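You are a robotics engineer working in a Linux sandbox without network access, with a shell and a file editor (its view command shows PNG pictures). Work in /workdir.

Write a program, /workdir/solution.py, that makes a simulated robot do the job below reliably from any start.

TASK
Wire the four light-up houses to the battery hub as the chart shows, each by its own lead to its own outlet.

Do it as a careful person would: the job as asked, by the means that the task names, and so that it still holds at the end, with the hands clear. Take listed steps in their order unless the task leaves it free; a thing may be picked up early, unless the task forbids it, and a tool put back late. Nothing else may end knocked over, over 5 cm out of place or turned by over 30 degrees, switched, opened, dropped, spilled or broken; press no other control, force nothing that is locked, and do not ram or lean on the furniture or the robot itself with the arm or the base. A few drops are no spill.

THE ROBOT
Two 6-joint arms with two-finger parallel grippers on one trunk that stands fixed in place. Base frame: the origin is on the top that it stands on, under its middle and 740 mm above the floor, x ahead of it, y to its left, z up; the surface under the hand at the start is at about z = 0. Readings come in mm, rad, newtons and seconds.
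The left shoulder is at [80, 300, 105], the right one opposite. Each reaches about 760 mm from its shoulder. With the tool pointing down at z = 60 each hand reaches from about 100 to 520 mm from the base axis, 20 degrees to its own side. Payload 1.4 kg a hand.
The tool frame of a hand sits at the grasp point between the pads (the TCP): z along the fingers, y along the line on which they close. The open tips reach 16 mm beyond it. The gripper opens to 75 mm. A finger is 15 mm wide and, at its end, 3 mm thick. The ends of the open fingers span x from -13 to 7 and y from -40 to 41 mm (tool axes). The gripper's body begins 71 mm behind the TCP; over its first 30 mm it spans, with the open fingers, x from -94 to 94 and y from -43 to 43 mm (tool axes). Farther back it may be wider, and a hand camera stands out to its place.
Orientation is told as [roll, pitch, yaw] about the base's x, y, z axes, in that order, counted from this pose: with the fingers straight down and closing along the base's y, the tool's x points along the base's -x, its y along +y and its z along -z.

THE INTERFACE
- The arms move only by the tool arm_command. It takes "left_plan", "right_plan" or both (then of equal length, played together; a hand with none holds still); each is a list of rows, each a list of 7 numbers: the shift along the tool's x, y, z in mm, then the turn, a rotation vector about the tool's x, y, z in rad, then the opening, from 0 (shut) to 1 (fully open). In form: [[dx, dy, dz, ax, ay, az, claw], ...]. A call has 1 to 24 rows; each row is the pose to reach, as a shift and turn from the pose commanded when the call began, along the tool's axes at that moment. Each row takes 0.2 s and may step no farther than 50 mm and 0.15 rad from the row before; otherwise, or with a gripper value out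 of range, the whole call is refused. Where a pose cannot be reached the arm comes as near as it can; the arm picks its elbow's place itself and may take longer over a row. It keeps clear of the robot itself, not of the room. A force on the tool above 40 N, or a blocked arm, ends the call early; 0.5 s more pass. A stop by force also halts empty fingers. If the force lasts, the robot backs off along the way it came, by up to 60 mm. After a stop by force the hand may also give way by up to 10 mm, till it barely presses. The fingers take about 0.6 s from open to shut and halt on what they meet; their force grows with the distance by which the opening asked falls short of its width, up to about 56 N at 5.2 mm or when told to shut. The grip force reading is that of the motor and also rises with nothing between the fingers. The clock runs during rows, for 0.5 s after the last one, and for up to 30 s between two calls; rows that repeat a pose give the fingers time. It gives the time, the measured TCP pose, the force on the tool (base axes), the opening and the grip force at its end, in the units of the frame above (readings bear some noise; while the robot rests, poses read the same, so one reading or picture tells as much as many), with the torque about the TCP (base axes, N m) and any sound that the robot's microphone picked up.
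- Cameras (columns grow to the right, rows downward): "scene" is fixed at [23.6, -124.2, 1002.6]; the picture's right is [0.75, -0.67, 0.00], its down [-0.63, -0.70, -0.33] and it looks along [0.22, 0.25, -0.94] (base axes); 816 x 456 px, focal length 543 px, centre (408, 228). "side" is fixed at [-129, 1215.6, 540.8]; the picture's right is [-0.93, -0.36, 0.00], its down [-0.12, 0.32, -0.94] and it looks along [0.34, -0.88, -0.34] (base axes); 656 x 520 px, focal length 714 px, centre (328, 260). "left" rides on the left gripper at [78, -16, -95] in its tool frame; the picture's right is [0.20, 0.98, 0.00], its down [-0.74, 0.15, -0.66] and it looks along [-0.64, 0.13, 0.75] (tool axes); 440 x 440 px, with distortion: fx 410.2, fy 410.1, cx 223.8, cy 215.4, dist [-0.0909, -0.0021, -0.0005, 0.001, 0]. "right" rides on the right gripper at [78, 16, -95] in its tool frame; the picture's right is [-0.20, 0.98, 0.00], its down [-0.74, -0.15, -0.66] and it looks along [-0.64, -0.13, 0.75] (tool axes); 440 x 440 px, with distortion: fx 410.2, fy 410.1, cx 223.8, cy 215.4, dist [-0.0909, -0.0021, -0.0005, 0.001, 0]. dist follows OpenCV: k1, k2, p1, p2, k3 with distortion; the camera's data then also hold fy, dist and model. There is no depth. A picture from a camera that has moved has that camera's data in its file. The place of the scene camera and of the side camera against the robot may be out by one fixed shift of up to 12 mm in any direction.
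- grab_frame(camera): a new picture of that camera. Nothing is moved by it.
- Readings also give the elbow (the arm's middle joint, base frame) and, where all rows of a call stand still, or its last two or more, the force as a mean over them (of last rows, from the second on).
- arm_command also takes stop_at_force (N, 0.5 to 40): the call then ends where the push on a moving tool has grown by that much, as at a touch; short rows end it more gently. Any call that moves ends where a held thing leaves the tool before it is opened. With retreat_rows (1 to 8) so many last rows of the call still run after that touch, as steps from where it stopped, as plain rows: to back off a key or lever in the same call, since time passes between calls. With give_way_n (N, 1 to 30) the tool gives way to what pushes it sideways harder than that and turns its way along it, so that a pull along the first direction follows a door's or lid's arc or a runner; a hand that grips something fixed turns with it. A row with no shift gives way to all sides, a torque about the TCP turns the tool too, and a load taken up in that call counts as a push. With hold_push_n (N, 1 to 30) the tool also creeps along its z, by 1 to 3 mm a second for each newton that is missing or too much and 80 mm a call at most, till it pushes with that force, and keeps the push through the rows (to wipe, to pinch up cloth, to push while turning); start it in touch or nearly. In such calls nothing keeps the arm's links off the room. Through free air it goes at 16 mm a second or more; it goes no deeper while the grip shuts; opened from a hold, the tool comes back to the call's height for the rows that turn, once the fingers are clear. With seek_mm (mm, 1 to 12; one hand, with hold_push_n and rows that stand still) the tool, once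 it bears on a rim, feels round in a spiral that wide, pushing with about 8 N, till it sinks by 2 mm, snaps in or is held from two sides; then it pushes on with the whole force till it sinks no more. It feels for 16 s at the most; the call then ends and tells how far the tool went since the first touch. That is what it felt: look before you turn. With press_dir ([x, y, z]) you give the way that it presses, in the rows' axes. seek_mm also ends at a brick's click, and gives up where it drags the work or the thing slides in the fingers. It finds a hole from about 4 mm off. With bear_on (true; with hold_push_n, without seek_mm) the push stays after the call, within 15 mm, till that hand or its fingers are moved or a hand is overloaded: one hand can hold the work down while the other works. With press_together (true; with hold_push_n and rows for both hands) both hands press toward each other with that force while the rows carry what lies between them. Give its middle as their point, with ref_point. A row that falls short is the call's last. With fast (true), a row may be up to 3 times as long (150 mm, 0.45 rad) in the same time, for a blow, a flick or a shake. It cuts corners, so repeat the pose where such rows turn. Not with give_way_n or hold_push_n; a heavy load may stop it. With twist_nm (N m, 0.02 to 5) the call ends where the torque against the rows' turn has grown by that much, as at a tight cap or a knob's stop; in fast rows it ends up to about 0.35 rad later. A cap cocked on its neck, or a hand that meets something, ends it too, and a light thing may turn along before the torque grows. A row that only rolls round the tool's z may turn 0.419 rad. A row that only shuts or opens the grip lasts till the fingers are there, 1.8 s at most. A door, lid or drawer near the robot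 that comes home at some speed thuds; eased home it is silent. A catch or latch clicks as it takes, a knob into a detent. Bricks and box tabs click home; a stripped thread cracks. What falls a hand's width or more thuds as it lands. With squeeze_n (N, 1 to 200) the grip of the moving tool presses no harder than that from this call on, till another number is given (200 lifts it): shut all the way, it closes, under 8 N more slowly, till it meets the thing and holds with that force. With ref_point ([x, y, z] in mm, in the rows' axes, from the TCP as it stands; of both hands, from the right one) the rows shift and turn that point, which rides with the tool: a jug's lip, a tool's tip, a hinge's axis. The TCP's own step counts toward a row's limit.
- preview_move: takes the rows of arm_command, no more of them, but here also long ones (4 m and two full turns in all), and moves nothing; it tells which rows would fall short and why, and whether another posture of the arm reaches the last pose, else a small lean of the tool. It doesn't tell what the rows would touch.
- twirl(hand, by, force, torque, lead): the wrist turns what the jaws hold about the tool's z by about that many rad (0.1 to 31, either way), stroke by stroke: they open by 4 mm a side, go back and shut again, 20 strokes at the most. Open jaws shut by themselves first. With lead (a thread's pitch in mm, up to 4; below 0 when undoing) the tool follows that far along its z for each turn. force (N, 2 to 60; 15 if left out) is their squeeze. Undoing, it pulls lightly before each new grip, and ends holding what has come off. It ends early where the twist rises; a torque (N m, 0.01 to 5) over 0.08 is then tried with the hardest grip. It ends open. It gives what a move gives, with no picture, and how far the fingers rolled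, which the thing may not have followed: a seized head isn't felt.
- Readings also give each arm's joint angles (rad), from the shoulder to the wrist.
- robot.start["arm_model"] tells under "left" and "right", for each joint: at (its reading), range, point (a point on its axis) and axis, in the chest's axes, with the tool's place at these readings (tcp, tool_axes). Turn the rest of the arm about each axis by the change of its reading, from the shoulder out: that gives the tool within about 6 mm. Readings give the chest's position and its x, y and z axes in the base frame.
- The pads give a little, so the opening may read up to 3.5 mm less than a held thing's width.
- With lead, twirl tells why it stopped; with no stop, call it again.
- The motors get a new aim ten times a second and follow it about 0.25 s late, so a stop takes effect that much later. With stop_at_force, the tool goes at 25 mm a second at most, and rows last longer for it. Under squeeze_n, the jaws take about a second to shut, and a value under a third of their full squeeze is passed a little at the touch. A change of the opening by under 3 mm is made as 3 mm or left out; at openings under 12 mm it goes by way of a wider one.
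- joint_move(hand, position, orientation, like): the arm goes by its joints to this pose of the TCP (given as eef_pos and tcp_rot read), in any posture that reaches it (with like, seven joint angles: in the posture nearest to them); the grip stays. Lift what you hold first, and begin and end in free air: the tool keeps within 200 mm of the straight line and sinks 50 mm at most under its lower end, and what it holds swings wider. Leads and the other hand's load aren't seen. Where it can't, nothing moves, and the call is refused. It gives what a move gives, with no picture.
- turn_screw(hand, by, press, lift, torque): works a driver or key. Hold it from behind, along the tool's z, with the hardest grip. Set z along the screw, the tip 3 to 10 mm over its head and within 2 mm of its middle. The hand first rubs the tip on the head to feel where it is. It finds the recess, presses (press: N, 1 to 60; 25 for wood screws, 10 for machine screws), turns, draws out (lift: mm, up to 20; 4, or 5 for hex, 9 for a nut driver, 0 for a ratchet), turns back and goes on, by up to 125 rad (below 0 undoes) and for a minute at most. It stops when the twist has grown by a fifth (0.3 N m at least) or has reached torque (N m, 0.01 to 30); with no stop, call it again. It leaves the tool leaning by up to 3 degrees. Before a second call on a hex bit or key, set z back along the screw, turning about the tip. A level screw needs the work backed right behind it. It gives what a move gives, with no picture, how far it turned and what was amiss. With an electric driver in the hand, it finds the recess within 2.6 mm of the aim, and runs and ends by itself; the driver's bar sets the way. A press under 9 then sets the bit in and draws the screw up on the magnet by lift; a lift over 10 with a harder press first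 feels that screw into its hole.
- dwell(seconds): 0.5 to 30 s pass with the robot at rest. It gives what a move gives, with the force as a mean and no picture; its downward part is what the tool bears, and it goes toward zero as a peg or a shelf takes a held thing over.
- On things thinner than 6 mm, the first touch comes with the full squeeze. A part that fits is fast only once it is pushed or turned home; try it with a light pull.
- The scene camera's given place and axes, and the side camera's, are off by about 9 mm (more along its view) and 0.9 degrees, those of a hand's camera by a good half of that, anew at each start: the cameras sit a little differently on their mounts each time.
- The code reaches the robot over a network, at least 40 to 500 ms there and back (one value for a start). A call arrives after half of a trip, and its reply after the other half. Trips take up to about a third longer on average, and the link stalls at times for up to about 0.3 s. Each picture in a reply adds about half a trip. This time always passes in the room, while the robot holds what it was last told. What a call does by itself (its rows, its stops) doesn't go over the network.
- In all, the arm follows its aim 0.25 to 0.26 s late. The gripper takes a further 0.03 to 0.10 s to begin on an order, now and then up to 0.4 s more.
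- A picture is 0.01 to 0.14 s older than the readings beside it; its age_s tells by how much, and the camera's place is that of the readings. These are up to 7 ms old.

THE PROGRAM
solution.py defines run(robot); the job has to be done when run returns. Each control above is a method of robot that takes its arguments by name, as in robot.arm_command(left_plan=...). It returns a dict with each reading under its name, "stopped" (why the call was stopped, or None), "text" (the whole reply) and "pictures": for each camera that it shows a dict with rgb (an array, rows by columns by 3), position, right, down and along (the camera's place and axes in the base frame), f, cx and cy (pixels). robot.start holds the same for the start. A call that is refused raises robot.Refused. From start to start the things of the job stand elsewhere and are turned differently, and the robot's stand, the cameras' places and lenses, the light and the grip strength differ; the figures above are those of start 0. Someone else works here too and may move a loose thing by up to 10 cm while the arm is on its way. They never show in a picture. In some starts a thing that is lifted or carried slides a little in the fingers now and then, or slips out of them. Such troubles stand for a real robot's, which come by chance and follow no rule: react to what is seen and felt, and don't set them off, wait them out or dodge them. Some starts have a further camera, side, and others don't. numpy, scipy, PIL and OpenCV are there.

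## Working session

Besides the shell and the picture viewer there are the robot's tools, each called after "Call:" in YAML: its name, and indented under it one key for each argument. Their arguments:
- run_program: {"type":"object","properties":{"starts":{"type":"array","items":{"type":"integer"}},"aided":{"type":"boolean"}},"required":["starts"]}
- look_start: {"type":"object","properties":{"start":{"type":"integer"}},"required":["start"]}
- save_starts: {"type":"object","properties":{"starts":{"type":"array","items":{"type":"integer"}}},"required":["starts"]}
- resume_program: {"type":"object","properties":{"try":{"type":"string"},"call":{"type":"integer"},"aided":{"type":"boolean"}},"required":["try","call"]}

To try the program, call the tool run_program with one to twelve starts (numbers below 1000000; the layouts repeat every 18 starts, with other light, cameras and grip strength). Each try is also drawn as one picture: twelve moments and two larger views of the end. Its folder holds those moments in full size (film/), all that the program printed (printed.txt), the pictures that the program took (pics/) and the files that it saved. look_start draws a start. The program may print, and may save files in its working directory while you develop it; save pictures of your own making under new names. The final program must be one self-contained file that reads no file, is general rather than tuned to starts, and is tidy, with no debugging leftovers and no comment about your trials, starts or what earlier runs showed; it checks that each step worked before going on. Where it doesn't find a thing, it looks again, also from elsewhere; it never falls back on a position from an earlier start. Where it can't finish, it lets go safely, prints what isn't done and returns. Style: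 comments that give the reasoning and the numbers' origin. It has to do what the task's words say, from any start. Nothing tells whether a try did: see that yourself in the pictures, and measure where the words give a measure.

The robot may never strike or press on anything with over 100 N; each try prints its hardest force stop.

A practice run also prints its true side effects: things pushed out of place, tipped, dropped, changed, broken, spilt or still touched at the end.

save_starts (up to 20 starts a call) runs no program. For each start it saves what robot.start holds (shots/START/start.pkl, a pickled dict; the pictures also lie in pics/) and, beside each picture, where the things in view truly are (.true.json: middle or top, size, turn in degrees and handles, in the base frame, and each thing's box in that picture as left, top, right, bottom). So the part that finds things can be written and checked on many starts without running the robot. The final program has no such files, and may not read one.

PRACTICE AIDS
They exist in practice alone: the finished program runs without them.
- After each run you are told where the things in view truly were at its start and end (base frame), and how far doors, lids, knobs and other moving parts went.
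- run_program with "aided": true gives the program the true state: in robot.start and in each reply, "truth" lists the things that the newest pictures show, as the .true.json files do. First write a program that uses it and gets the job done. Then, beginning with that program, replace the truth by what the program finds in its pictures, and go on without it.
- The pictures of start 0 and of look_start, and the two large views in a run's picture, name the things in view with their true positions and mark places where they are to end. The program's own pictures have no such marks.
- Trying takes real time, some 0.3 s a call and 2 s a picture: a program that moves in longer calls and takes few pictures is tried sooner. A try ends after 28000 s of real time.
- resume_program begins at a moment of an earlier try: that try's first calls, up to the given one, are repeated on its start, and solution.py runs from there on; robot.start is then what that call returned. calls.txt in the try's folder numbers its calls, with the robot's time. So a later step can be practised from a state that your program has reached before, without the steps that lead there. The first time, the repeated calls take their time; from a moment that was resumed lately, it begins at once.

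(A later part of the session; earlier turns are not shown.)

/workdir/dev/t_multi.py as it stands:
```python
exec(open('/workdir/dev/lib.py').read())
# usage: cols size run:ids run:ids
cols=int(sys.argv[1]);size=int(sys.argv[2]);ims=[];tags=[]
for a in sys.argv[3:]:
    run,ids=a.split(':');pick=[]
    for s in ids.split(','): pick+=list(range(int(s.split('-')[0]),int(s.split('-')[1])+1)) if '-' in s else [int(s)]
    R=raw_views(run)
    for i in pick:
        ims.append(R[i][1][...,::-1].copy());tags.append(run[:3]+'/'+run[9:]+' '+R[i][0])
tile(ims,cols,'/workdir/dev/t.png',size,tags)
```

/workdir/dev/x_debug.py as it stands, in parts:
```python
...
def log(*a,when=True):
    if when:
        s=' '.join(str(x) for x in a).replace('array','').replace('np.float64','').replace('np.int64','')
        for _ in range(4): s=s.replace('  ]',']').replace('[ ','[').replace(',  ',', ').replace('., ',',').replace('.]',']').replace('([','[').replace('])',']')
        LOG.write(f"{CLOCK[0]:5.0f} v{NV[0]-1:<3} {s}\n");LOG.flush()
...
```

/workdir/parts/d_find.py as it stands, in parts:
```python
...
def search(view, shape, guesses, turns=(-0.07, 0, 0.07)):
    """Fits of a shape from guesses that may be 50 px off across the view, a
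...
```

View /workdir/dev/t.png

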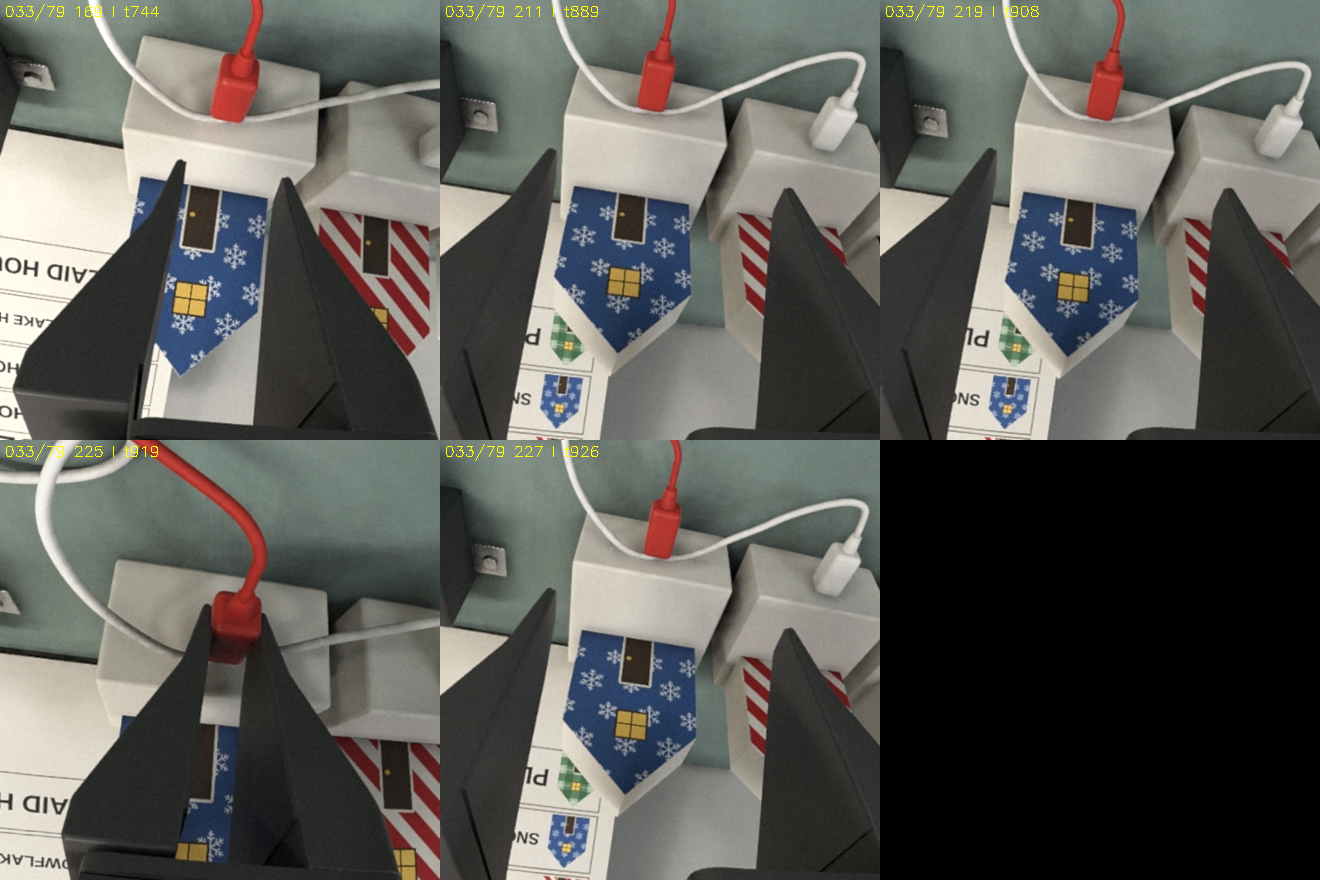

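```bash
cd /workdir && sed -n 393,420p runs/033_start79/log.txt; echo ...; sed -n 505,570p runs/033_start79/log.txt; cat runs/033_start79/printed.txt | tail -20
```

```text
  687 v157 CHOOSE red [221. -66.   9] 1 left tilt 0.5 turned False lean 0 open 34 its house 2.6
  694 v157   travel right 2 legs to [250. -470.  200] miss [0.9 -0.5  1.5]
  702 v157   travel left 3 legs to [198. -63.  64] miss [-2.   2.1 -1.2]
  702 v158    note red [[222,-69,13], 0, 0.91, 64)]
  702 v158    note blue [[323,-156, 8], -63, 0.9, 45)]
  704 v159      fit [223.  -69.5  13.2] 0 0.92 76
  704 v159    down 19 0 miss [0.8 -2.8  1. ] [9.8 -2.  -0.2]
  706 v160      fit [222.4 -69.5  12.8] 0 0.8 80
  706 v160    down 0 0 miss [2.  -1.7  0.6] [4.2 -0.8 -0. ]
  710 v160    gentle 14.6
  712 v161     hold [0.9 0.1 1.4] [1.2 2.3 0.6] w 14.4 known 0.65 best 0.98 88
  714 v162     hold [1.4 0.1 1.2] [0.8  2.4 -0.1] w 14.2 known 0.92 best 0.97 87
  727 v162   travel left 3 legs to [298. 203.  69] miss [-0.6 -1.2  1.6]
  727 v163     hold [1.5 0.1 1.1] [0.5  2.7 -0.2] w 14.2 known 0.96 best 0.96 89
  729 v164     sight [421.6 206.   -1. ] [0.1 0.8 1.4] 0.85 81
  729 v164    tip [-43.3  -0.5  12.8] [-0.2 -0.9 -0.5]
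  731 v165     sight [421.6 206.1  -1.2] [0.1 0.6 1.3] 0.88 116
  731 v165    tip [-17.8  -0.6   1.4] [-0.1 -0.1  0. ]
  733 v166     sight [421.8 206.   -1. ] [0.1 0.4 1.3] 0.88 126
  733 v166    tip [-7.7  0.6 -0.3] [0.2 0.4 0.1]
  737 v167     sight [424.5 206.8  -0.2] [0.3 -0.3  1.7] 0.9 144
  737 v167    tip [4.   0.2 -0.1] [-0.   0.5 -0.5]
  739 v167    pushed 30
  739 v168     sight [423.  206.5  -0.6] [0.3 -0.2  1.6] 0.9 147
  739 v168    tip [8.1 0.1 0. ] [-0.1  0.1 -0.4]
  744 v169     sight [422.1 204.6  -0.8] [0.1 -0.3  1.1] 0.98 176
  744 v169   inspect red its house [-1.   0.2 -0.4] [1.1 0.1 0.9] support 0.89 89 inside 1.0
  744 v169 NOTE orders [('b', 0.0)]
...
  880 v209   travel right 1 legs to [365.   8. 129] miss [-0.9  1.  -1.1]
  880 v210     sight [421.9   4.8  -0.9] [0.1 0.5 0.8] 1.0 161
  880 v210   inspect blue outlet 2 [0.  -0.1  0.3] [-0.5  0.6  0.2] support 1.0 78 inside 1.0
  880 v210     sight [421.9   4.8  -0.9] [0.1 0.5 0.8] 1.0 161
  880 v210   inspect red outlet 4 [0.2 0.2 0.1] [0.8  0.  -0.3] support 1.0 76 inside 1.0
  880 v210     sight [421.9   4.8  -0.9] [0.1 0.5 0.8] 1.0 161
  880 v210   inspect white outlet 3 [0.2 0.  0.1] [1.5 -0.   0.1] support 1.0 78 inside 1.0
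  880 v210     sight [421.9   4.8  -0.9] [0.1 0.5 0.8] 1.0 161
  880 v210   inspect yellow outlet 1 [-0.1  0.   0.4] [-2.1 -0.7 -0.4] support 1.0 82 inside 1.0
  886 v210   travel right 1 legs to [250. -470.  200] miss [0.5 -1.8  1.6]
  889 v210   travel left 1 legs to [381. 204. 138] miss [4.2  3.4 -1.3]
  889 v211     sight [420.4 204.5  -0.4] [0.3 0.4 0.7] 0.97 156
  889 v211   inspect red its house [-2.3  0.  -0.3] [1.5 0.7 0.8] support 0.99 86 inside 1.0
  892 v211   travel left 1 legs to [384. 204.  87] miss [1.5  3.1 -1.3]
  892 v212     sight [421.3 204.4  -0.7] [0.1 -0.2  0.9] 0.98 169
  892 v212   inspect red its house [-1.7  0.3 -0.5] [3.1 -0.5  1.6] support 0.99 92 inside 1.0
  894 v213     sight [420.9 204.5  -1.4] [0.2 -0.   1.1] 0.97 185
  894 v213   inspect red its house [-1.4  0.4 -0.7] [0.3 -1.6  0.2] support 0.96 103 inside 1.0
  894 v213    down 19 0 miss [-0.4 -0.3  0. ] [-1.9 -0.2 -0.9]
  895 v214     sight [421.  206.   -1.1] [0.2 0.3 1.2] 0.92 172
  895 v214   inspect red its house [-1.6  0.3 -0.7] [0.9 -1.2  0.5] support 0.84 100 inside 0.99
  895 v214    down 0 0 miss [1.2  0.3 -0.1] [-0.6  0.2 -0.3]
  897 v215     hold [2.3  0.1 -0.3] [-1.1 -1.2  0.1] w 14.0 known 0.9 best 0.92 90
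  897 v216     sight [421.2 206.   -1.3] [0.2 0.2 1.4] 0.89 147
  897 v216    tip [8.1  0.3 -0. ] [0.6 -2.5  0.7]
  900 v216    pushed 30
  900 v217     sight [422.1 206.5  -0.6] [0.3 -0.   1.6] 0.91 146
  900 v217    tip [8.4  0.2 -0.1] [-0.1 -0.4 -0.2]
  905 v218     sight [421.6 204.7  -0.5] [0.2 -0.3  1. ] 0.98 171
  905 v218   inspect red its house [-1.2  0.4 -0.5] [1.3 -0.4  0.5] support 0.98 95 inside 1.0
  908 v218   travel left 1 legs to [381. 204. 138] miss [-0.3  0.3 -0.8]
  908 v219     sight [420.6 205.1  -0.3] [-0.   0.5  0.8] 0.97 154
  908 v219   inspect red its house [-1.8  0.2 -0.5] [2.1 0.7 0.8] support 1.0 83 inside 1.0
  910 v219   travel left 1 legs to [384. 204.  87] miss [-1.3 -0.5  0.3]
  910 v220     sight [421.5 204.5  -0.8] [0.1 -0.2  1. ] 0.98 168
  910 v220   inspect red its house [-1.3  0.3 -0.4] [1.7 -0.2  0.4] support 0.93 91 inside 1.0
  912 v221     sight [421.2 204.9  -1.6] [0.3 -0.1  0.9] 0.97 183
  912 v221   inspect red its house [-1.   0.3 -0.6] [1.4 -1.1 -0.1] support 0.92 101 inside 1.0
  912 v221    down 19 0 miss [1.1 -0.7 -1.2] [-0.3 -0.4 -0.5]
  914 v222     sight [420.8 205.9  -1.4] [0.1 0.2 1.1] 0.94 171
  914 v222   inspect red its house [-1.5  0.3 -0.5] [0.5 -0.8  0.5] support 0.92 101 inside 0.99
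  914 v222    down 0 0 miss [0.8 -0.7  0.4] [-0.7 -0.2 -0.1]
  916 v223     hold [1.3 -0.   0.4] [-1.7 -1.3 -0.6] w 14.4 known 0.91 best 0.95 90
  916 v224     sight [421.  206.1  -1.2] [0.2 0.2 1.4] 0.91 147
  916 v224    tip [8.2  0.2 -0. ] [-0.2 -2.1 -0.7]
  919 v224    pushed 30
  919 v225     sight [421.9 206.6  -0.4] [0.2 0.  1.5] 0.92 147
  919 v225    tip [8.4  0.2 -0.1] [0.2 -0.4 -0.2]
  924 v226     sight [421.7 204.5  -0.4] [0.2 -0.3  1.1] 0.98 171
  924 v226   inspect red its house [-1.   0.4 -0.4] [1.7 -0.2  0.4] support 0.99 97 inside 1.0
  926 v226   travel left 1 legs to [381. 204. 138] miss [0.2 1.9 0.1]
  926 v227     sight [420.5 205.5  -0.5] [0.  0.4 0.8] 0.97 153
  926 v227   inspect red its house [-1.6  0.1 -0.6] [2.4 0.7 0.8] support 0.96 84 inside 1.0
  929 v227   travel left 1 legs to [380. 305. 138] miss [-1.6  0.8 -0.1]
  929 v228     sight [420.1 305.9   0.4] [0.1 0.2 0.9] 0.99 154
  929 v228   inspect white its house [0.2 -0.1 -0.3] [1.  0.5 0.8] support 1.0 82 inside 1.0
  931 v228   travel left 1 legs to [379. 406. 138] miss [-0.3  2.2  1.2]
  931 v229     sight [419.1 406.8   0.5] [0.3 0.2 0.8] 1.0 155
  931 v229   inspect yellow its house [0.  -0.  -0.3] [2.1 0.3 1. ] support 1.0 83 inside 1.0
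  934 v229   travel left 1 legs to [250. 470. 200] miss [-2.3  1.   0.8]
blue lead: outlet 2 to the house at y = -207
red lead: outlet 4 to the house at y = 204
white lead: outlet 3 to the house at y = 304
yellow lead: outlet 1 to the house at y = 405
setback: the red plug is no longer where it was
all eight plugs are home
```

```bash
cd /workdir && python3 dev/t_multi.py 3 440 033_start79:162,163,164,165,166,167
```

```text
(no output)
```

View /workdir/dev/t.png

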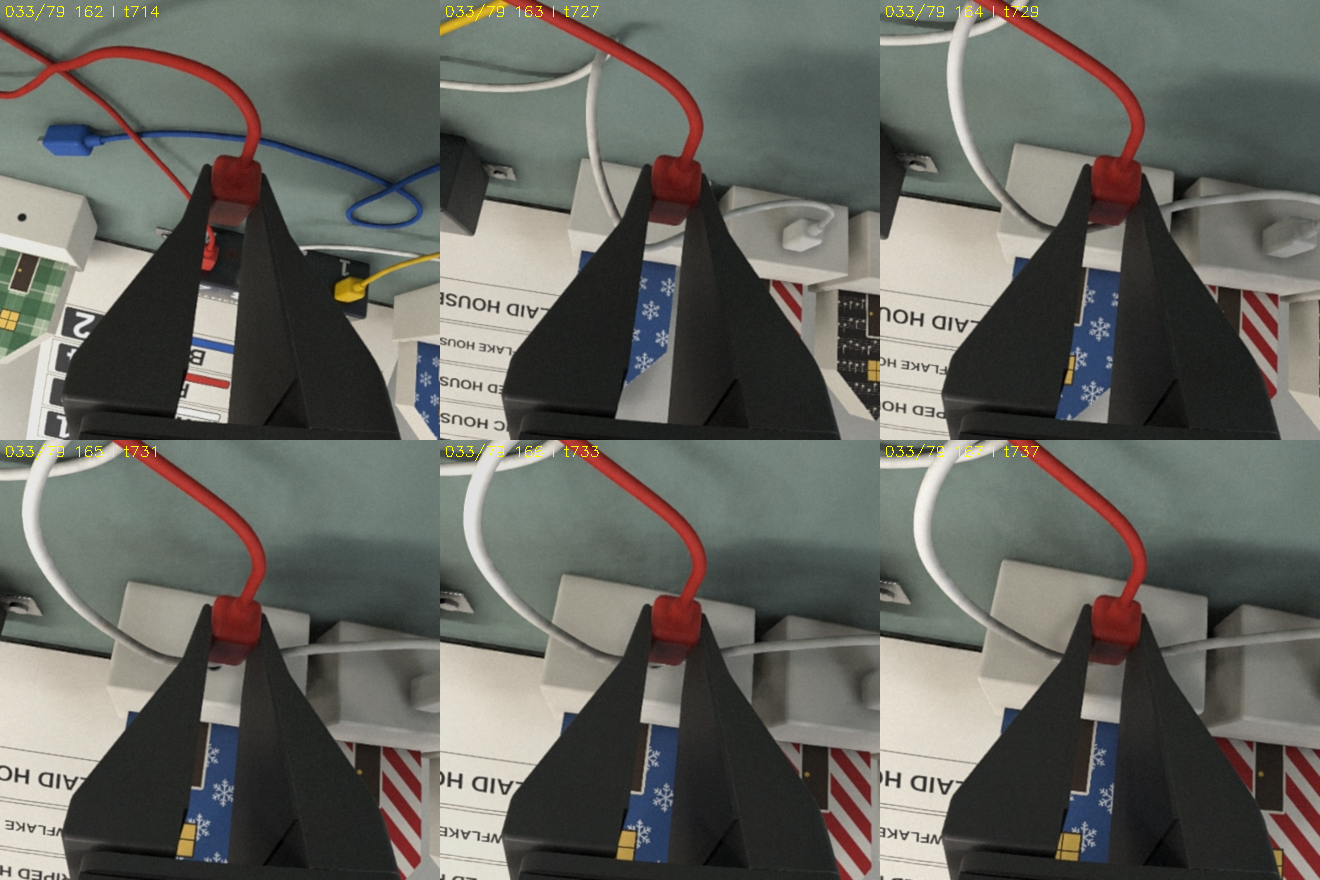

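```bash
cd /workdir && cat parts/d_find.py
```

```text
# ---------------------------------------------------------------- finding things

COLOURS = ("red", "yellow", "blue", "white")


def find_camera(picture, mount, width):
    """Where a hand's camera truly sits on the tool, from the fingers' outline.
    It may be 20 mm off along its view and 15 mm (44 px) across."""
    view, stated, shape = View(picture), mount.inv(), finger_shape(width)
    view.pose = Pose()
    tries = []
    for depth in range(-24, 25, 4):
        pose = stated.moved(stated.p / norm(stated.p) * depth)
        score, shift = slide(view, shape, pose, 48)
        tries.append((score, pose.moved(np.r_[shift, 0] / view.scale(pose.p))))
    tries.sort(key=lambda t: -t[0])
    doubt = spread_of([4, 4, 8, 0.007, 0.007, 0.007])
    best = max((fit_shape(view, shape, stated, doubt, (8, 6, 4, 3, 2, 2), pose) for _, pose in tries[:3]),
               key=lambda fit: fit.support)
    return best.pose.inv() if best.support > 0.65 else None


def search(view, shape, guesses, turns=(-0.07, 0, 0.07)):
    """Fits of a shape from guesses that may be 50 px off across the view, a
    tenth along it, and turned; one for each place, the best first."""
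    tries = []
    for guess, nearer, turn in itertools.product(guesses, (-0.07, 0, 0.07), turns):
        pose = Pose(guess.p + nearer * (view.pose.p - guess.p), rot(Z * turn) @ guess.R)
        score, shift = slide(view, shape, pose, 50)
        tries.append((score, pose.moved(view.pose.R[:, :2] @ shift / view.scale(pose.p))))
    fits, begun = [], []
    for score, pose in sorted(tries, key=lambda t: -t[0]):
        spot = view.project(pose.p)
        if score > 0.15 and len(begun) < 9 and sum(norm(spot - other) < 25 for other in begun) < 3:
            begun.append(spot)
            fits.append(fit_shape(view, shape, pose, spread_of([20, 20, 20, 0.06, 0.06, 0.1]), (10, 8, 6, 4, 3, 2, 2)))
    fits.sort(key=lambda fit: -fit.support * min(fit.count, 150))
    return [fit for k, fit in enumerate(fits) if all(norm(fit.pose.p - f.pose.p) > 50 for f in fits[:k])]


def plug_score(view, colour, pose, shifts):
    """For each shift in pixels, how well the colour fills a plug at this pose:
    1 if it lies all inside the outline and along the cord, and nowhere round."""
    like, step = view.likeness(colour), 1.5 * view.scale(pose.p)
    body, boot, _ = plug_shape(colour)(view, pose)
    points, normal = (np.concatenate([body[k], boot[k]]) for k in (0, 1))
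    uv = view.project(pose.at(points))
    ends = view.project(pose.at(np.outer([-20, -24, -28, -32, 20, 24, 28, 32], X)))
    inside = np.vstack([uv - step * normal, np.repeat(ends[:4], 2, axis=0)]) + shifts[:, None]
    outside = np.vstack([uv + step * normal, np.repeat(ends[4:], 2, axis=0)]) + shifts[:, None]
    seen = sample(view.free, inside) * sample(view.free, outside)
    # What is hidden counts as a poor match.
    return (seen * (sample(like, inside) - sample(like, outside)) + 0.25 * (1 - seen)).mean(axis=1)


def cord_end(view, colour, pose):
    """From -1 to 1: how much more of the colour shows behind a plug at this pose,
    where its boot and cord belong, than ahead of it."""
    along = np.r_[-31:-16:2.0, 17:32:2.0]
    uv = view.project(pose.at(np.outer(along, X)))
    body = cv2.convexHull(view.project(pose.at(PLUG_BODY)).astype(np.float32))
    seen = np.array([cv2.pointPolygonTest(body, tuple(p), True) < -2 for p in uv.tolist()])
    if colour != "white":       # the nearer of pin and boot shows against the body too
        seen |= (abs(along) < PIN_TIP) & (along * pose.inv().at(view.pose.p)[0] > 0)
    like = sample(view.likeness(colour), uv)
    return float(np.mean(seen * sample(view.free, uv) * np.sign(along) * (1 - 2 * like)))


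def find_plugs(view, colour):
    """The plugs of this colour that lie on the table, as fits."""
    mask = (view.likeness(colour) * view.free > 0.5).astype(np.uint8)
    thick = cv2.GaussianBlur(cv2.distanceTransform(cv2.morphologyEx(mask, cv2.MORPH_CLOSE, np.ones((3, 3))),
                                                   cv2.DIST_L2, 5), (0, 0), 1.5)
    rows, cols = np.nonzero((thick >= cv2.dilate(thick, np.ones((7, 7)))) & (thick > 3))
    grid = np.array(list(itertools.product(range(-6, 7, 2), repeat=2)), float)
    fits, tried = [], []
    for k in np.argsort(-thick[rows, cols]):
        uv = np.array([cols[k], rows[k]], float)
        place = view.on_level(uv, PLUG_HALF)
        scale = view.scale(place)
        # A cord is 1.8 mm thick from its middle, a plug 7.5 to 11.
        if (scale < 0.9 or not 3.5 < thick[rows[k], cols[k]] / scale < 14 or place[0] > 560
                or any(norm(place - other) < 12 for other in tried)):
            continue
        tried.append(place)
        tries = []
        for heading in np.arange(24) * np.pi / 12:
            scores = plug_score(view, colour, level(place, heading), grid * scale)
            tries.append((scores.max(), level(view.on_level(uv + grid[scores.argmax()] * scale, PLUG_HALF), heading)))
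        tries.sort(key=lambda t: -t[0])
        if tries[0][0] < 0.35:
            continue
        best = max((fit_rolled(view, colour, pose) for _, pose in tries[:4]), key=lambda fit: fit.rating)
        # The body is alike at both ends, so weigh the plug against its reverse.
        pair = [fit_plug(view, colour, best.pose @ level((0, 0, 0), turn)) for turn in (0, np.pi)]
        merits = [fit.rating + 0.3 * cord_end(view, colour, fit.pose) for fit in pair]
        best = pair[np.argmax(merits)]
        best.reverse, best.sureness = pair[np.argmin(merits)].pose, min(np.ptp(merits), 0.25)
        if best.rating > 0.5 and all(norm(best.pose.p - f.pose.p) > 12 for f in fits):
            fits.append(best)
    return fits


def fit_rolled(view, colour, guess, roll=0.0):
    """A plug that lies on the table, or on a cord, about at this pose and rolled so far."""
    scale = view.scale(guess.p)
    reach = max(3, round(2.5 * scale))
    flat, rolled = level([*guess.p[:2], PLUG_HALF + 3 * roll], guess.heading), Pose(R=rot(X * roll))
    doubt = spread_of([12, 12, 4, 0.05 + 0.25 * roll, 0.05, 0.2], flat.R)
    fit = fit_shape(view, plug_shape(colour), flat @ rolled, doubt, (reach, reach, 3, 2, 2), guess @ rolled)
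    if scale > 2:       # from close by, glossy faces show their true edges beyond the colour
        fit = fit_shape(view, plug_shape(colour, bounding), flat @ rolled, doubt, (3, 2, 2), fit.pose)
    fit.rating = (fit.support + plug_score(view, colour, fit.pose, np.zeros((1, 2)))[0]) / 2
    return fit


def fit_plug(view, colour, guess):
    """Mostly a plug lies flat, but its cord's twist may hold it up on an edge. The
    pads will roll it square, so the roll is left out of its pose."""
    fit = fit_rolled(view, colour, guess)
    if 0.35 < fit.rating < 0.9:
        edgewise = fit_rolled(view, colour, level(guess.p, guess.heading), np.pi / 4)
        if edgewise.rating > max(0.8, fit.rating + 0.08):
            edgewise.pose = level(edgewise.pose.p, edgewise.pose.heading)
            return edgewise
    return fit


def crossings(view, colour, pose):
    """The places along a plug at which other leads' cords lie across its body."""
    def shown(y):
        uv = view.project(pose.at(along[:, None] * X + [0, y, PLUG_HALF + 1.5]))
        like = sum(sample(view.likeness(c), uv) for c in COLOURS if c != colour) * sample(view.free, uv)
        return along[(like > 0.6) & (abs(along) < PLUG_FRONT + abs(y))]

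    along = np.arange(-24, 25, 1.0)
    over = shown(0)
    if len(over) < 2:       # a cord is 3.6 mm thick
        return along[:0]
    # Beside the plug, cords that lie farther off on the table show too.
    return np.r_[over, [x for y in (-10, 10) for x in shown(y) if abs(over - x).min() < 10]]


def own_lead_near(view, colour, pose):
    """Does more of its own lead lie across a plug's front half, or close by? The pin would scoop that up."""
    parts = [pose.at(part) for part in (PLUG_BODY, PLUG_BOOT, PLUG_PIN)]
    beside = view.hiding(parts, round(1.6 * view.scale(pose.p))).free
    grid = np.array(list(itertools.product(range(-4, 33), range(-12, 13), [0])))
    return (sample(view.strands(colour) * beside, view.project(pose.at(grid))) > 0.7).sum() > 10      # mm2


def hanging_cords(view, colour, plug):
    """The other leads whose cords hang on the held plug. Such a cord hides the plug or
    the fingers' ends, while the cords on the table are hidden by them."""
    stub = np.vstack([circle(-X * 22, 2.2), circle(-X * 33, 2.2)])
    fingers = [view.tool.at(part) for part in finger_parts(14)]
    parts = [plug.at(part) for part in (PLUG_BODY, PLUG_BOOT, stub)] + fingers[:2]
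    covered = cv2.erode(view.whole.free - view.whole.hiding(parts, 0).free, np.ones((5, 5)))
    beside = view.whole.hiding([np.vstack(parts + fingers)], 4).free

    def hangs(other):
        mask = cv2.morphologyEx(np.uint8(view.strands(other) > 0.7), cv2.MORPH_OPEN, np.ones((6, 6)))
        if other == "white":        # gloss looks white too, but does not run on beside the hand
            count, pieces = cv2.connectedComponents(mask)
            mask = np.isin(pieces, [k for k in range(1, count) if beside[pieces == k].sum() > 100])
        return (mask * covered).sum() > 50      # a cord is 12 px thick there; less may show past the outline

    return {other for other in COLOURS if other != colour and hangs(other)}


CORD_Z, CORD_STEP = 3.0, 6.0


def on_cord(view, colour, pose, reach, swing):
    """The pose on a cord, x along it, that lies within reach mm beside this one and
    is turned by swing at most; and how plainly the cord shows there, from 0 to 1."""
    grid = np.meshgrid(np.arange(-reach, reach + 0.1, 0.8), np.arange(-swing, swing + 0.01, 0.1))
    aside, turn = (v.ravel() for v in grid)
    # Rows of probes along a cord that is 3.6 mm thick: three on it, two beside it.
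    probes = np.arange(-7.5, 8, 1.5)[:, None] + 1j * np.array([0, -1.2, 1.2, -4.5, 4.5])
    probes = 1j * aside[:, None, None] + np.exp(1j * turn)[:, None, None] * probes
    uv = view.project(pose.at(np.stack([probes.real, probes.imag, 0 * probes.real], axis=-1)))
    scores = sample(view.strands(colour) * view.free, uv).mean(axis=1) @ [0.4, 0.3, 0.3, -0.4, -0.4]
    best = (scores - 0.02 * abs(aside) - 0.3 * abs(turn) * (swing < 3)).argmax()
    return pose @ level(Y * aside[best], turn[best]), float(scores[best])


def trace_cord(view, colour, start, swing=0.6):
    """Poses along a cord from this one on, and whether it goes on out of sight.
    Where it hangs in the air, they lie where it shows against the table."""
    here, ahead = view.on_level(view.project(start.at([0 * X, X])), CORD_Z)
    pose, score = on_cord(view, colour, level(here, np.arctan2(*(ahead - here)[1::-1])), 12, swing)
    path, gap = [], 0
    # Other cords may hide it for some steps.
    while gap < 5 and len(path) < CORD_LENGTH / CORD_STEP:
        gap = 0 if score > 0.3 else gap + 1
        path.append(pose)
        pose = pose @ Pose(X * CORD_STEP)
        if view.scale(pose.p) < 1 or not view.sees(pose.at(box((0, -3, 0), (7, 3, 0)))).all():
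            return path[:len(path) - gap], True
        found, score = on_cord(view, colour, pose, 2.4 + 0.8 * gap, 0.6)
        pose = found if score > 0.3 else pose
    return path[:len(path) - gap], False
```

```bash
cd /workdir && cat dev/t_depth.py; cat > dev/t_final.py <<'EOF'
import sys,glob,re,collections
import numpy as np
rows=[]
for d in sorted(glob.glob('/workdir/runs/0[23]*_start*')):
    n=int(d.split('/')[-1][:3])
    if n<25: continue
    try: L=open(d+'/log.txt').read().splitlines()
    except: continue
    hist=collections.defaultdict(list); tip=None; last_push=False
    for i,l in enumerate(L):
        if 'pushed' in l: last_push=True
        m=re.search(r'tip \[\s*(\S+)',l)
        if m and last_push: tip=float(m.group(1)); last_push=False
        m=re.search(r'inspect (\w+) (outlet \d|its house) \[\s*(\S+)',l)
        if m:
            hist[(m.group(1),m.group(2))].append((float(m.group(3)),tip)); tip=None
    for k,v in hist.items(): rows.append((d.split('/')[-1],k,v))
fin=np.array([v[-1][0] for _,_,v in rows])
print(len(fin),np.percentile(fin,[0,1,2,5,25,50,75,95,100]).round(2))
for d,k,v in rows:
    if v[-1][0]<-0.65 or len(v)>2: print(d,k,v)
first=np.array([v[0][0] for _,_,v in rows]); print('first',np.percentile(first,[0,1,2,5,25,50,75,95,100]).round(2))
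t=np.array([v[0][1] for _,_,v in rows if v[0][1]]); print('tip',np.percentile(t,[0,1,2,5,25,50,75,95,100]).round(2))
EOF
python3 dev/t_final.py
```

```text
import sys,glob,re,numpy as np
num=lambda s:[float(x) for x in re.findall(r'-?\d+\.?\d*',s)]
for r in [r for a in sys.argv[1:] for r in sorted(glob.glob(f'/workdir/runs/{a}_*'))]:
    L=[l.split(None,2)[2] for l in open(r+'/log.txt').read().splitlines()];S={};cur='';push=None
    for t in L:
        if t.startswith('pushed'): push=t.split()[1]
        elif t.startswith('tip') and push: cur+=f"{'' if push=='30' else '+'}{num(t)[0]:.1f}";push=None
        elif t.startswith('inspect'):
            k=t.split()[1][0]+('H' if 'house' in t else 'o');S.setdefault(k,[]).append((cur+'>' if cur else '')+f"{num(t[t.index('['):])[0]:.1f}");cur=''
    print(r.split('/')[-1][:3]+'/'+r.split('start')[-1],' | '.join(k+' '+','.join(v[:1]+v[1:][-2:]) for k,v in sorted(S.items())))
531 [-1.6  -0.77 -0.6  -0.4  -0.1   0.    0.2   0.4   1.6 ]
025_start27 ('white', 'outlet 3') [(-0.7, 8.6), (-0.2, None), (-0.3, None)]
025_start27 ('red', 'outlet 4') [(0.4, 9.5), (-3.2, None), (0.3, 10.7), (0.4, None)]
025_start27 ('yellow', 'outlet 1') [(0.1, 10.3), (0.1, None), (-0.1, None)]
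025_start27 ('blue', 'outlet 2') [(0.5, 10.2), (0.2, None), (-0.1, None)]
025_start27 ('blue', 'its house') [(0.6, 9.1), (-0.0, None), (0.0, None)]
025_start29 ('white', 'outlet 3') [(-1.6, 8.2), (-0.8, None)]
026_start1 ('yellow', 'outlet 1') [(-5.5, 4.5), (-6.3, None), (-6.2, None), (-6.3, None), (0.2, 8.8), (-0.4, None)]
026_start1 ('red', 'outlet 4') [(-3.7, 3.1), (-3.6, None), (-5.4, None), (-4.2, None), (-0.7, 8.1), (0.3, None)]
026_start14 ('yellow', 'outlet 1') [(-4.5, 4.5), (-4.6, None), (-4.7, None), (-4.7, None), (0.2, 9.5), (0.2, None)]
026_start14 ('red', 'its house') [(-3.4, 5.0), (-3.7, None), (-3.4, None), (-3.2, None), (-2.9, None), (-2.7, None), (1.0, 9.9), (0.2, None)]
026_start16 ('white', 'outlet 3') [(-1.3, 7.9), (-3.4, None), (0.0, 9.3), (0.0, None)]
026_start16 ('yellow', 'outlet 1') [(-5.1, 4.5), (-5.2, None), (-5.5, None), (-5.4, None), (-5.4, None), (0.3, 8.5), (0.1, None), (-0.5, None)]
026_start16 ('red', 'outlet 4') [(-4.5, 4.0), (-4.7, None), (-5.4, None), (-4.9, None), (-4.8, None), (-4.9, None), (-4.8, None), (-5.0, None), (-5.0, None), (0.1, 8.6), (0.3, None), (0.3, None)]
026_start16 ('blue', 'outlet 2') [(-0.1, 9.2), (0.3, None), (0.2, None)]
026_start16 ('blue', 'its house') [(1.1, 9.2), (0.2, None), (-0.2, None)]
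026_start17 ('yellow', 'outlet 1') [(-5.8, 4.1), (-6.0, None), (-6.7, None), (-6.4, None), (-6.2, None), (0.2, 9.0), (0.1, None)]
026_start17 ('red', 'outlet 4') [(-0.7, 9.6), (-1.5, None)]
026_start17 ('red', 'its house') [(-2.6, 5.3), (-2.5, None), (-2.6, None), (-2.2, None), (-2.6, None), (-2.2, None), (0.8, 9.6), (0.0, None)]
026_start27 ('white', 'outlet 3') [(-1.0, 8.0), (-0.5, None), (-0.5, None)]
026_start27 ('red', 'outlet 4') [(-4.4, 4.2), (-4.5, None), (-5.0, None), (-5.5, None), (0.2, 8.6), (-3.6, None), (0.5, 11.0), (0.2, None)]
026_start27 ('yellow', 'outlet 1') [(0.1, 9.5), (-0.9, None), (-1.0, None)]
026_start27 ('yellow', 'its house') [(-6.7, 3.6), (1.7, 10.6), (0.2, None)]
026_start27 ('blue', 'outlet 2') [(0.2, 10.3), (0.1, None), (-0.0, None)]
026_start27 ('blue', 'its house') [(0.8, 9.2), (-0.0, None), (0.0, None)]
026_start5 ('yellow', 'outlet 1') [(-5.4, 4.1), (-5.6, None), (-5.7, None), (-5.8, None), (-0.1, 9.0), (0.2, None)]
026_start5 ('red', 'its house') [(-4.5, 3.0), (-4.4, None), (-4.3, None), (-4.1, None), (0.6, 9.2), (-0.0, None)]
027_start10 ('blue', 'outlet 2') [(-4.0, 6.1), (-4.1, None), (-4.0, None), (-4.4, None), (-4.3, None), (-1.0, 7.8), (-0.4, None)]
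027_start16 ('white', 'its house') [(-0.9, 8.5)]
027_start16 ('yellow', 'outlet 1') [(0.4, 10.4), (-0.9, None)]
027_start16 ('red', 'outlet 4') [(-8.3, 2.2), (-2.0, None), (0.1, 9.8)]
027_start17 ('red', 'outlet 4') [(-0.2, 9.5), (-0.7, None)]
027_start4 ('blue', 'its house') [(-0.1, 8.2), (-1.7, None), (0.1, None)]
027_start6 ('white', 'outlet 3') [(0.2, 9.1), (0.0, None), (0.1, None)]
027_start6 ('yellow', 'outlet 1') [(0.0, 10.2), (-0.1, None), (-0.3, None)]
027_start6 ('red', 'outlet 4') [(0.4, 10.0), (0.2, None), (0.1, None)]
027_start6 ('blue', 'outlet 2') [(-3.8, 7.5), (-3.9, None), (-3.8, None), (-4.0, None), (-3.8, None), (-3.9, None), (-3.7, None), (-3.6, None), (-4.2, None), (-6.6, None), (-3.7, None), (-0.4, 8.3), (-0.3, None)]
028_start16 ('white', 'its house') [(-1.8, 7.6), (-1.3, None), (-1.2, None), (-1.8, None), (-2.3, 8.2), (-2.1, None), (-1.2, None), (-1.7, None), (1.0, 9.2), (0.1, None)]
028_start16 ('red', 'its house') [(0.8, 1.8), (-5.7, None), (0.4, 2.0), (-5.6, None), (1.3, 11.0), (0.6, None)]
030_start40 ('white', 'outlet 3') [(0.2, 9.0), (-1.0, None), (-1.6, None), (-1.8, None), (-1.7, None), (-1.8, None), (-1.8, None), (-0.3, 8.7), (0.1, None), (-0.1, None)]
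030_start40 ('yellow', 'outlet 1') [(0.8, 11.0), (-0.0, None), (-0.1, None), (-0.1, None)]
030_start40 ('red', 'outlet 4') [(0.7, 9.7), (0.1, None), (0.2, None), (0.2, None)]
030_start40 ('blue', 'outlet 2') [(-0.1, 8.6), (-0.9, None), (-0.9, None), (-1.1, None), (-1.3, None), (-1.3, None), (-1.4, None), (0.2, 8.8), (0.2, None)]
031_start58 ('white', 'its house') [(0.1, 8.6), (-1.2, None), (-0.8, None), (-1.0, None), (-1.1, None), (0.3, 8.8), (-0.1, None)]
031_start58 ('blue', 'its house') [(0.8, 8.2), (-0.7, None)]
032_start64 ('white', 'outlet 3') [(0.0, 9.6), (-0.7, None)]
033_start73 ('white', 'outlet 3') [(0.3, 9.3), (-2.9, None), (-3.2, None), (-3.4, None), (-3.3, None), (-3.2, None), (-3.5, None), (0.1, 9.1), (0.1, None)]
033_start73 ('yellow', 'outlet 1') [(0.8, 10.9), (-0.9, None), (-1.1, None), (-1.2, None), (-1.1, None), (0.2, 9.0), (0.4, None)]
033_start73 ('red', 'outlet 4') [(0.4, 10.6), (0.1, None), (0.2, None)]
033_start73 ('blue', 'outlet 2') [(-0.0, 9.5), (-0.1, None), (-0.2, None)]
033_start76 ('white', 'outlet 3') [(-0.5, 9.2), (-0.0, None), (-0.4, None)]
033_start76 ('yellow', 'outlet 1') [(0.7, 10.6), (-0.2, None), (-0.3, None)]
033_start76 ('red', 'outlet 4') [(-0.5, 9.8), (0.4, None), (0.6, None)]
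033_start76 ('blue', 'outlet 2') [(-1.2, 8.9), (-1.1, None), (-1.9, None), (-1.8, None), (-1.7, None), (-1.6, None), (-1.4, None), (-3.0, None), (-0.7, None), (-0.6, 7.9), (-0.1, None)]
033_start79 ('red', 'its house') [(-1.0, 8.1), (-2.3, None), (-1.7, None), (-1.4, None), (-1.6, None), (-1.2, 8.4), (-1.8, None), (-1.3, None), (-1.0, None), (-1.5, None), (-1.0, 8.4), (-1.6, None)]
first [-8.3  -4.92 -3.88 -1.    0.    0.3   0.9   1.5   2.  ]
tip [ 1.8   4.03  4.5   8.2   9.1   9.6  10.2  10.8  11.3 ]
```

```bash
cd /workdir && cat parts/e_arm.py
```

```text
# ---------------------------------------------------------------- the arms

class Trouble(Exception):
    """A step did not work; it may be tried again."""


def hand_pose(p, heading, tilt):
    """The fingers point down and, by tilt, ahead; the camera is behind them."""
    return Pose(p, rot(Z * heading) @ rot(-Y * tilt) @ TOOL_DOWN)


class Kinematics:
    """The six real joints of an arm (the model's third is a dummy)."""
    USED = [0, 1, 3, 4, 5, 6]

    def __init__(self, start, side):
        model = start["arm_model"][side]
        chest = Pose(start["chest position"], Rotation.from_matrix(np.array(start["chest axes"]).T).as_matrix())
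        self.home, self.range = (np.array(model[k])[self.USED] for k in ("at", "range"))
        self.points = chest.at(np.array(model["point"])[self.USED])
        self.axes = np.array(model["axis"])[self.USED] @ chest.R.T
        self.axes /= np.linalg.norm(self.axes, axis=1, keepdims=True)
        self.tool = chest @ Pose(model["tcp"], Rotation.from_matrix(np.array(model["tool_axes"]).T).as_matrix())
        self.base = self.points[0] * [1, 1, 0]
        self.range[0, 1] = 1.42     # swung farther inward, the arm meets the pole between the bases

    def corrected(self, errors):
        """The arm as it truly is, if its joints read short by the first six errors
        and it stands shifted by the last three."""
        true = copy.copy(self)
        true.home = self.home - errors[:6]
        true.points, true.tool = self.points + errors[6:], self.tool.moved(errors[6:])
        return true

    def bearing(self, point):
        return float(np.arctan2(point[1] - self.base[1], point[0] - self.base[0]))

    def forward(self, q):
        """The tool's pose and its Jacobian."""
        link, points, axes = Pose(), [], []
        for point, axis, angle in zip(self.points, self.axes, q - self.home):
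            points.append(link.at(point))
            axes.append(link.R @ axis)
            turn = rot(axis * angle)
            link = link @ Pose(point - turn @ point, turn)
        tool = link @ self.tool
        return tool, np.vstack([np.cross(axes, tool.p - np.array(points)).T, np.array(axes).T])

    def solve(self, goal, q=None):
        """Joint angles for a pose, and how far (rad) they keep from the joints'
        ends and from a stretched elbow; below 0 if it is out of reach."""
        if q is None:
            q = self.home.copy()
            q[0] += (self.bearing(goal.p) - self.bearing(self.tool.p)) * self.axes[0, 2]
            q[5] += wrap(np.arctan2(-goal.R[0, 1], goal.R[1, 1]) - self.bearing(goal.p)) * self.axes[5, 2]
        for _ in range(16):
            tool, jacobian = self.forward(q)
            miss = np.r_[(goal.p - tool.p) / 200, rotvec(goal.R @ tool.R.T)]
            if abs(miss).max() < 5e-5:
                # The elbow is straight at 0.24 rad.
                return q, min((q - self.range[:, 0]).min(), (self.range[:, 1] - q).min(), q[2] - 0.45)
            jacobian[:3] /= 200
            step = np.linalg.solve(jacobian.T @ jacobian + 2e-4 * np.eye(6), jacobian.T @ miss)
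            q = q + step * min(1, 0.4 / (abs(step).max() + 1e-9))
        return q, -1.0

    def homeward(self, point):
        """The level direction from a point to the middle of the arm's reach."""
        way = (self.base + X * 270 - point) * [1, 1, 0]
        return way / max(norm(way), 1)

    def eased(self, goal, q=None):
        """The goal, with the hand turned a little if that keeps the wrist's joints off their ends."""
        pose = goal
        for _ in range(8):
            q, room = self.solve(pose, q)
            if room > 0.04:
                return pose if norm(rotvec(pose.R @ goal.R.T)) < 0.5 else goal
            wrist = np.clip(q[3:], self.range[3:, 0] + 0.08, self.range[3:, 1] - 0.08)
            if (wrist == q[3:]).all():
                break
            pose = Pose(goal.p, self.forward(np.r_[q[:3], wrist])[0].R)
        return goal

    def route(self, start, q, goal, speed):
        """Joint angles row by row, easing in and out. The TCP goes straight; the
        hand turns as its joints would, so never through the roll's dead sector."""
        end, room = self.solve(goal, q if norm(rotvec(goal.R @ start.R.T)) < 0.5 else None)
        if room < 0.02:
            raise Trouble("a pose is out of reach")
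        # A radian counts as the 250 mm from the wrist to the fingertips.
        length = max(norm(goal.p - start.p), 250 * abs(end - q).max())
        count = int(np.ceil(max(1.5 * length / (0.2 * speed), 0.55 * length ** 0.5, 1)))
        route = [q]
        for share in (1 - np.cos(np.pi * np.arange(1, count + 1) / count)) / 2:
            between = q + share * (end - q)
            step, room = self.solve(Pose(start.toward(goal, share).p, self.forward(between)[0].R), between)
            if room < 0 and share > 0.2:
                raise Trouble("the way is out of reach")
            route.append(step if room >= 0 else between)
        return np.array(route)


class Arm:
    """Moves one arm. Its joints are springs with dry friction: each stops short
    of its aim, so the aim is led by that slack. Rows count from the pose last
    commanded, which a stop changes untold; so that pose is learnt from where the
    joints come to rest."""
    # Measured by turning each joint to and fro, and by pressing on a plinth.
    SAG = np.array([0, -2, -2.4, -0.8, 0.6, 0.2]) / 1000
    SLACK = np.array([7.1, 15.7, 19, 15.2, 15.3, 14.4]) / 1000
    SCATTER = 0.0035
    STIFFNESS = np.array([80, 80, 80, 10, 10, 10]) * 1000.0     # N mm / rad

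    def __init__(self, robot, side):
        self.robot, self.side = robot, side
        self.told = self.kin = Kinematics(robot.start, side)        # as it reads, and as it truly is
        self.take(robot.start)
        self.aim = self.read            # the pose last commanded
        self.doubt = self.SLACK ** 2    # the variance of its joint angles
        self.opening = 75.0             # the opening last commanded
        self.give = 14                  # how far a cord may hold the hand off its goal
        self.mount = self.read.inv() @ camera_pose(robot.start["pictures"][side])
        self.eye = find_camera(robot.start["pictures"][side], self.mount, self.width)

    @property
    def pose(self):
        return self.kin.forward(self.q)[0]

    def find_camera(self):
        self.eye = find_camera(self.robot.grab_frame(camera=self.side)["pictures"][self.side], self.mount, self.width)

    def take(self, reading):
        place, turn, joints, self.width = (reading[f"{self.side}_{name}"] for name in
                                           ("eef_pos", "tcp_rot", "joint angles", "grip_width"))
        self.read = Pose(place, Rotation.from_euler("xyz", turn).as_matrix() @ TOOL_DOWN)
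        self.q = self.told.solve(self.read, np.array(joints)[self.told.USED])[0]

    def send(self, aims, **options):
        """One call. Gives why it ended early, if it did."""
        steps = [self.aim.inv() @ aim for aim in aims]
        plan = [[float(v) for v in (*s.p, *rotvec(s.R), self.opening / 75)] for s in steps]
        try:
            reading = self.robot.arm_command(**{f"{self.side}_plan": plan}, **options)
        except self.robot.Refused as refusal:
            raise Trouble(f"a move was refused: {refusal}") from None
        self.take(reading)
        self.aim = aims[-1]
        short = next((reading[k] for k in reading if k.startswith(f"{self.side} hand")), None)
        if reading["stopped"] or short:
            self.aim, self.doubt = self.read, (2 * self.SLACK) ** 2
        return reading["stopped"], short

    def play(self, aims, opening=None, **options):
        """Sends these aims as rows, with more between where a step is too long."""
        def steps(a, b):
            count = int(max(norm(b.p - a.p) / 48, norm(rotvec(b.R @ a.R.T)) / 0.14)) + 1
            return [a.toward(b, (k + 1) / count) for k in range(count)]

        self.opening = self.opening if opening is None else opening
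        rows = [row for a, b in zip([self.aim] + aims, aims) for row in steps(a, b)]
        for first in range(0, len(rows), 24):
            before = self.aim
            stopped, short = self.send(rows[first:first + 24], **options)
            if short:       # at the edge of what the robot allows, the next small move would fall short too
                self.send(steps(self.aim, before)[:1] * 3)
            if stopped or short:
                raise Trouble(f"the {self.side} arm was held up: {stopped or short}")

    def fingers(self, opening, **options):
        self.play([self.aim] * 5, opening, **options)

    def slack(self, q):
        """The shoulder's friction grows with its load, as the arm leans out."""
        return self.SLACK + [0, 0.019 * (q[1] + 0.08), 0, 0, 0, 0]

    def lead(self, q, turn):
        """How far ahead to aim each joint for this turn; a joint that is to stay
        is aimed at the middle of its slack, where it does not creep."""
        way = np.sign(turn) * (abs(turn) > 0.0008)
        return self.SAG + way * self.slack(q) * (0.87 + 0.15 * ramp(abs(turn), 0, 0.02))

    def move(self, goal, speed=200, opening=None, learn=True):
        """Takes the hand to a true pose. learn is for free air: a touch would falsify what is learnt."""
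        route = self.kin.route(self.pose, self.q, goal, speed)
        turns = [route[min(k + 2, len(route) - 1)] - route[max(k - 3, 0)] for k in range(1, len(route))]
        if norm(route[-1] - route[0]) < 0.15:
            turns = [route[-1] - route[0]] * len(turns)
        low, high = self.kin.range.T
        aims = [np.clip(q + self.lead(q, turn), low + 0.01, high - 0.01) for q, turn in zip(route[1:], turns)]
        self.play([self.told.forward(q)[0] for q in aims + aims[-1:]], opening)
        if learn:
            # A Kalman step for each joint; one that was to stay may rest anywhere in its slack.
            noise = np.where(abs(turns[-1]) > 0.0008, self.SCATTER, 0.6 * self.slack(self.q)) ** 2
            self.doubt = self.doubt + (self.SCATTER / 3) ** 2
            gain = self.doubt / (self.doubt + noise)
            self.aim = self.told.forward(aims[-1] + gain * (self.q + self.lead(self.q, turns[-1]) - aims[-1]))[0]
            self.doubt = (1 - gain) * self.doubt

    def carry(self, goal):
        """Goes in short legs, since a cord may have been caught with the plug: the wrist
        then gives by 6 mm a newton, while a free hand arrives within 5 mm."""
        stops = [self.pose]
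        for q in self.kin.route(self.pose, self.q, goal, 50):
            pose = self.kin.forward(q)[0]
            if norm(pose.p - stops[-1].p) > 45 and norm(goal.p - pose.p) > 15 and self.kin.solve(pose, q)[1] > 0.03:
                stops.append(pose)
        for last, stop in zip(stops, stops[1:] + [goal]):
            self.move(stop, learn=False)
            log("    leg", round(norm(self.pose.p - stop.p), 1), when=norm(self.pose.p - stop.p) > 5)
            if norm(self.pose.p - stop.p) > self.give:
                self.move(last, learn=False)
                raise Trouble(f"a cord holds the {self.side} hand back")

    def shift(self, by, speed, learn=True):
        """Moves the hand by so much; at the edge of its reach it also turns, or draws in."""
        inward = -rot(Z * self.kin.bearing(self.pose.p))[:, 0]
        goals = (self.kin.eased(self.pose.moved(by + way * far), self.q)
                 for way in (inward, self.kin.homeward(self.pose.p)) for far in (0, 10, 20, 35, 60))
        within_reach = (goal for goal in goals if self.kin.solve(goal, self.q)[1] > 0.03)
        self.move(next(within_reach, self.pose.moved(by)), speed, learn=learn)

    def bent(self, goal, force, point, since):
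        """The aim at which the soft joints, coming from the angles since, put the
        hand at the goal and press with this force at this point."""
        q = self.kin.solve(goal, self.q)[0]
        load = self.kin.forward(q)[1].T @ np.r_[force, np.cross(point - goal.p, force)]
        return self.told.forward(q + load / self.STIFFNESS + self.lead(q, q - since))[0]

    def look(self):
        """A picture from this hand; it also tells where the hand has crept to."""
        picture = self.robot.grab_frame(camera=self.side)["pictures"][self.side]
        self.read = camera_pose(picture) @ self.mount.inv()
        self.q = self.told.solve(self.read, self.q)[0]
        tool = self.pose
        whole = View(picture, tool @ self.eye)
        view = whole.hiding([tool.at(part) for part in finger_parts(self.width) + [FINGER_RAILS]], 2)
        view.arm, view.q, view.tool, view.whole = self, self.q, tool, whole
        return view

    def place(self, view):
        """Moves one of its views to where it is now thought to have been taken."""
        view.tool = self.kin.forward(view.q)[0]
        view.pose = view.whole.pose = view.tool @ self.eye


class Calibration:
    """The joints read off by fixed angles and each arm by a fixed shift, which adds
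    up to centimetres. Least squares finds these errors and the fixtures' places
    together: a fixture stands level, and in one place from wherever it is seen."""
    ARM_DOUBT = [0.02] * 3 + [0.06] * 3 + [9] * 3
    # What such errors leave unexplained in a sighting: the links' flex, the camera's mount.
    NOISE = spread_of([1.5] * 3 + [0.008] * 3)

    def __init__(self, arms):
        self.arms, self.fixtures, self.sightings = arms, [], []
        self.state = np.zeros(18)       # nine errors an arm, then x, y and heading of each fixture

    def learn(self, view, fixture, fit):
        if fixture not in self.fixtures:
            self.fixtures.append(fixture)
            self.state = np.r_[self.state, fit.pose.p[:2], fit.pose.heading]
        weight = np.linalg.inv(fit.spread + self.NOISE)
        self.sightings.append((view.arm, view.q, fixture, view.tool.inv() @ fit.pose, weight))
        prior = np.r_[np.tile(self.ARM_DOUBT, 2) ** -2.0, np.zeros(len(self.state) - 18)]
        self.apply()
        for _ in range(4):
            info, pull = np.diag(prior), -prior * self.state
            for arm, q, fixture, relative, weight in self.sightings:
                tool, jacobian = arm.kin.forward(q)
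                seen = tool @ relative
                miss = np.r_[fixture.pose.p - seen.p, rotvec(fixture.pose.R @ seen.R.T)]
                a, f = 9 * self.arms.index(arm), 18 + 3 * self.fixtures.index(fixture)
                gain = np.zeros((6, len(self.state)))
                gain[:, a:a + 6] = jacobian
                gain[:3, a:a + 9] += np.c_[np.cross(jacobian[3:].T, seen.p - tool.p).T, np.eye(3)]
                gain[[0, 1, 5], [f, f + 1, f + 2]] = -1
                weighted = gain.T @ weight / (1 + miss @ weight @ miss / 20)       # wild sightings count little
                info, pull = info + weighted @ gain, pull + weighted @ miss
            self.state = self.state + np.linalg.solve(info, pull)
            self.apply()

    def apply(self):
        for arm, errors in zip(self.arms, self.state[:18].reshape(2, 9)):
            arm.kin = arm.told.corrected(errors)
        for fixture, (x, y, heading) in zip(self.fixtures, self.state[18:].reshape(-1, 3)):
            fixture.pose = level([x, y, 0], heading)
```

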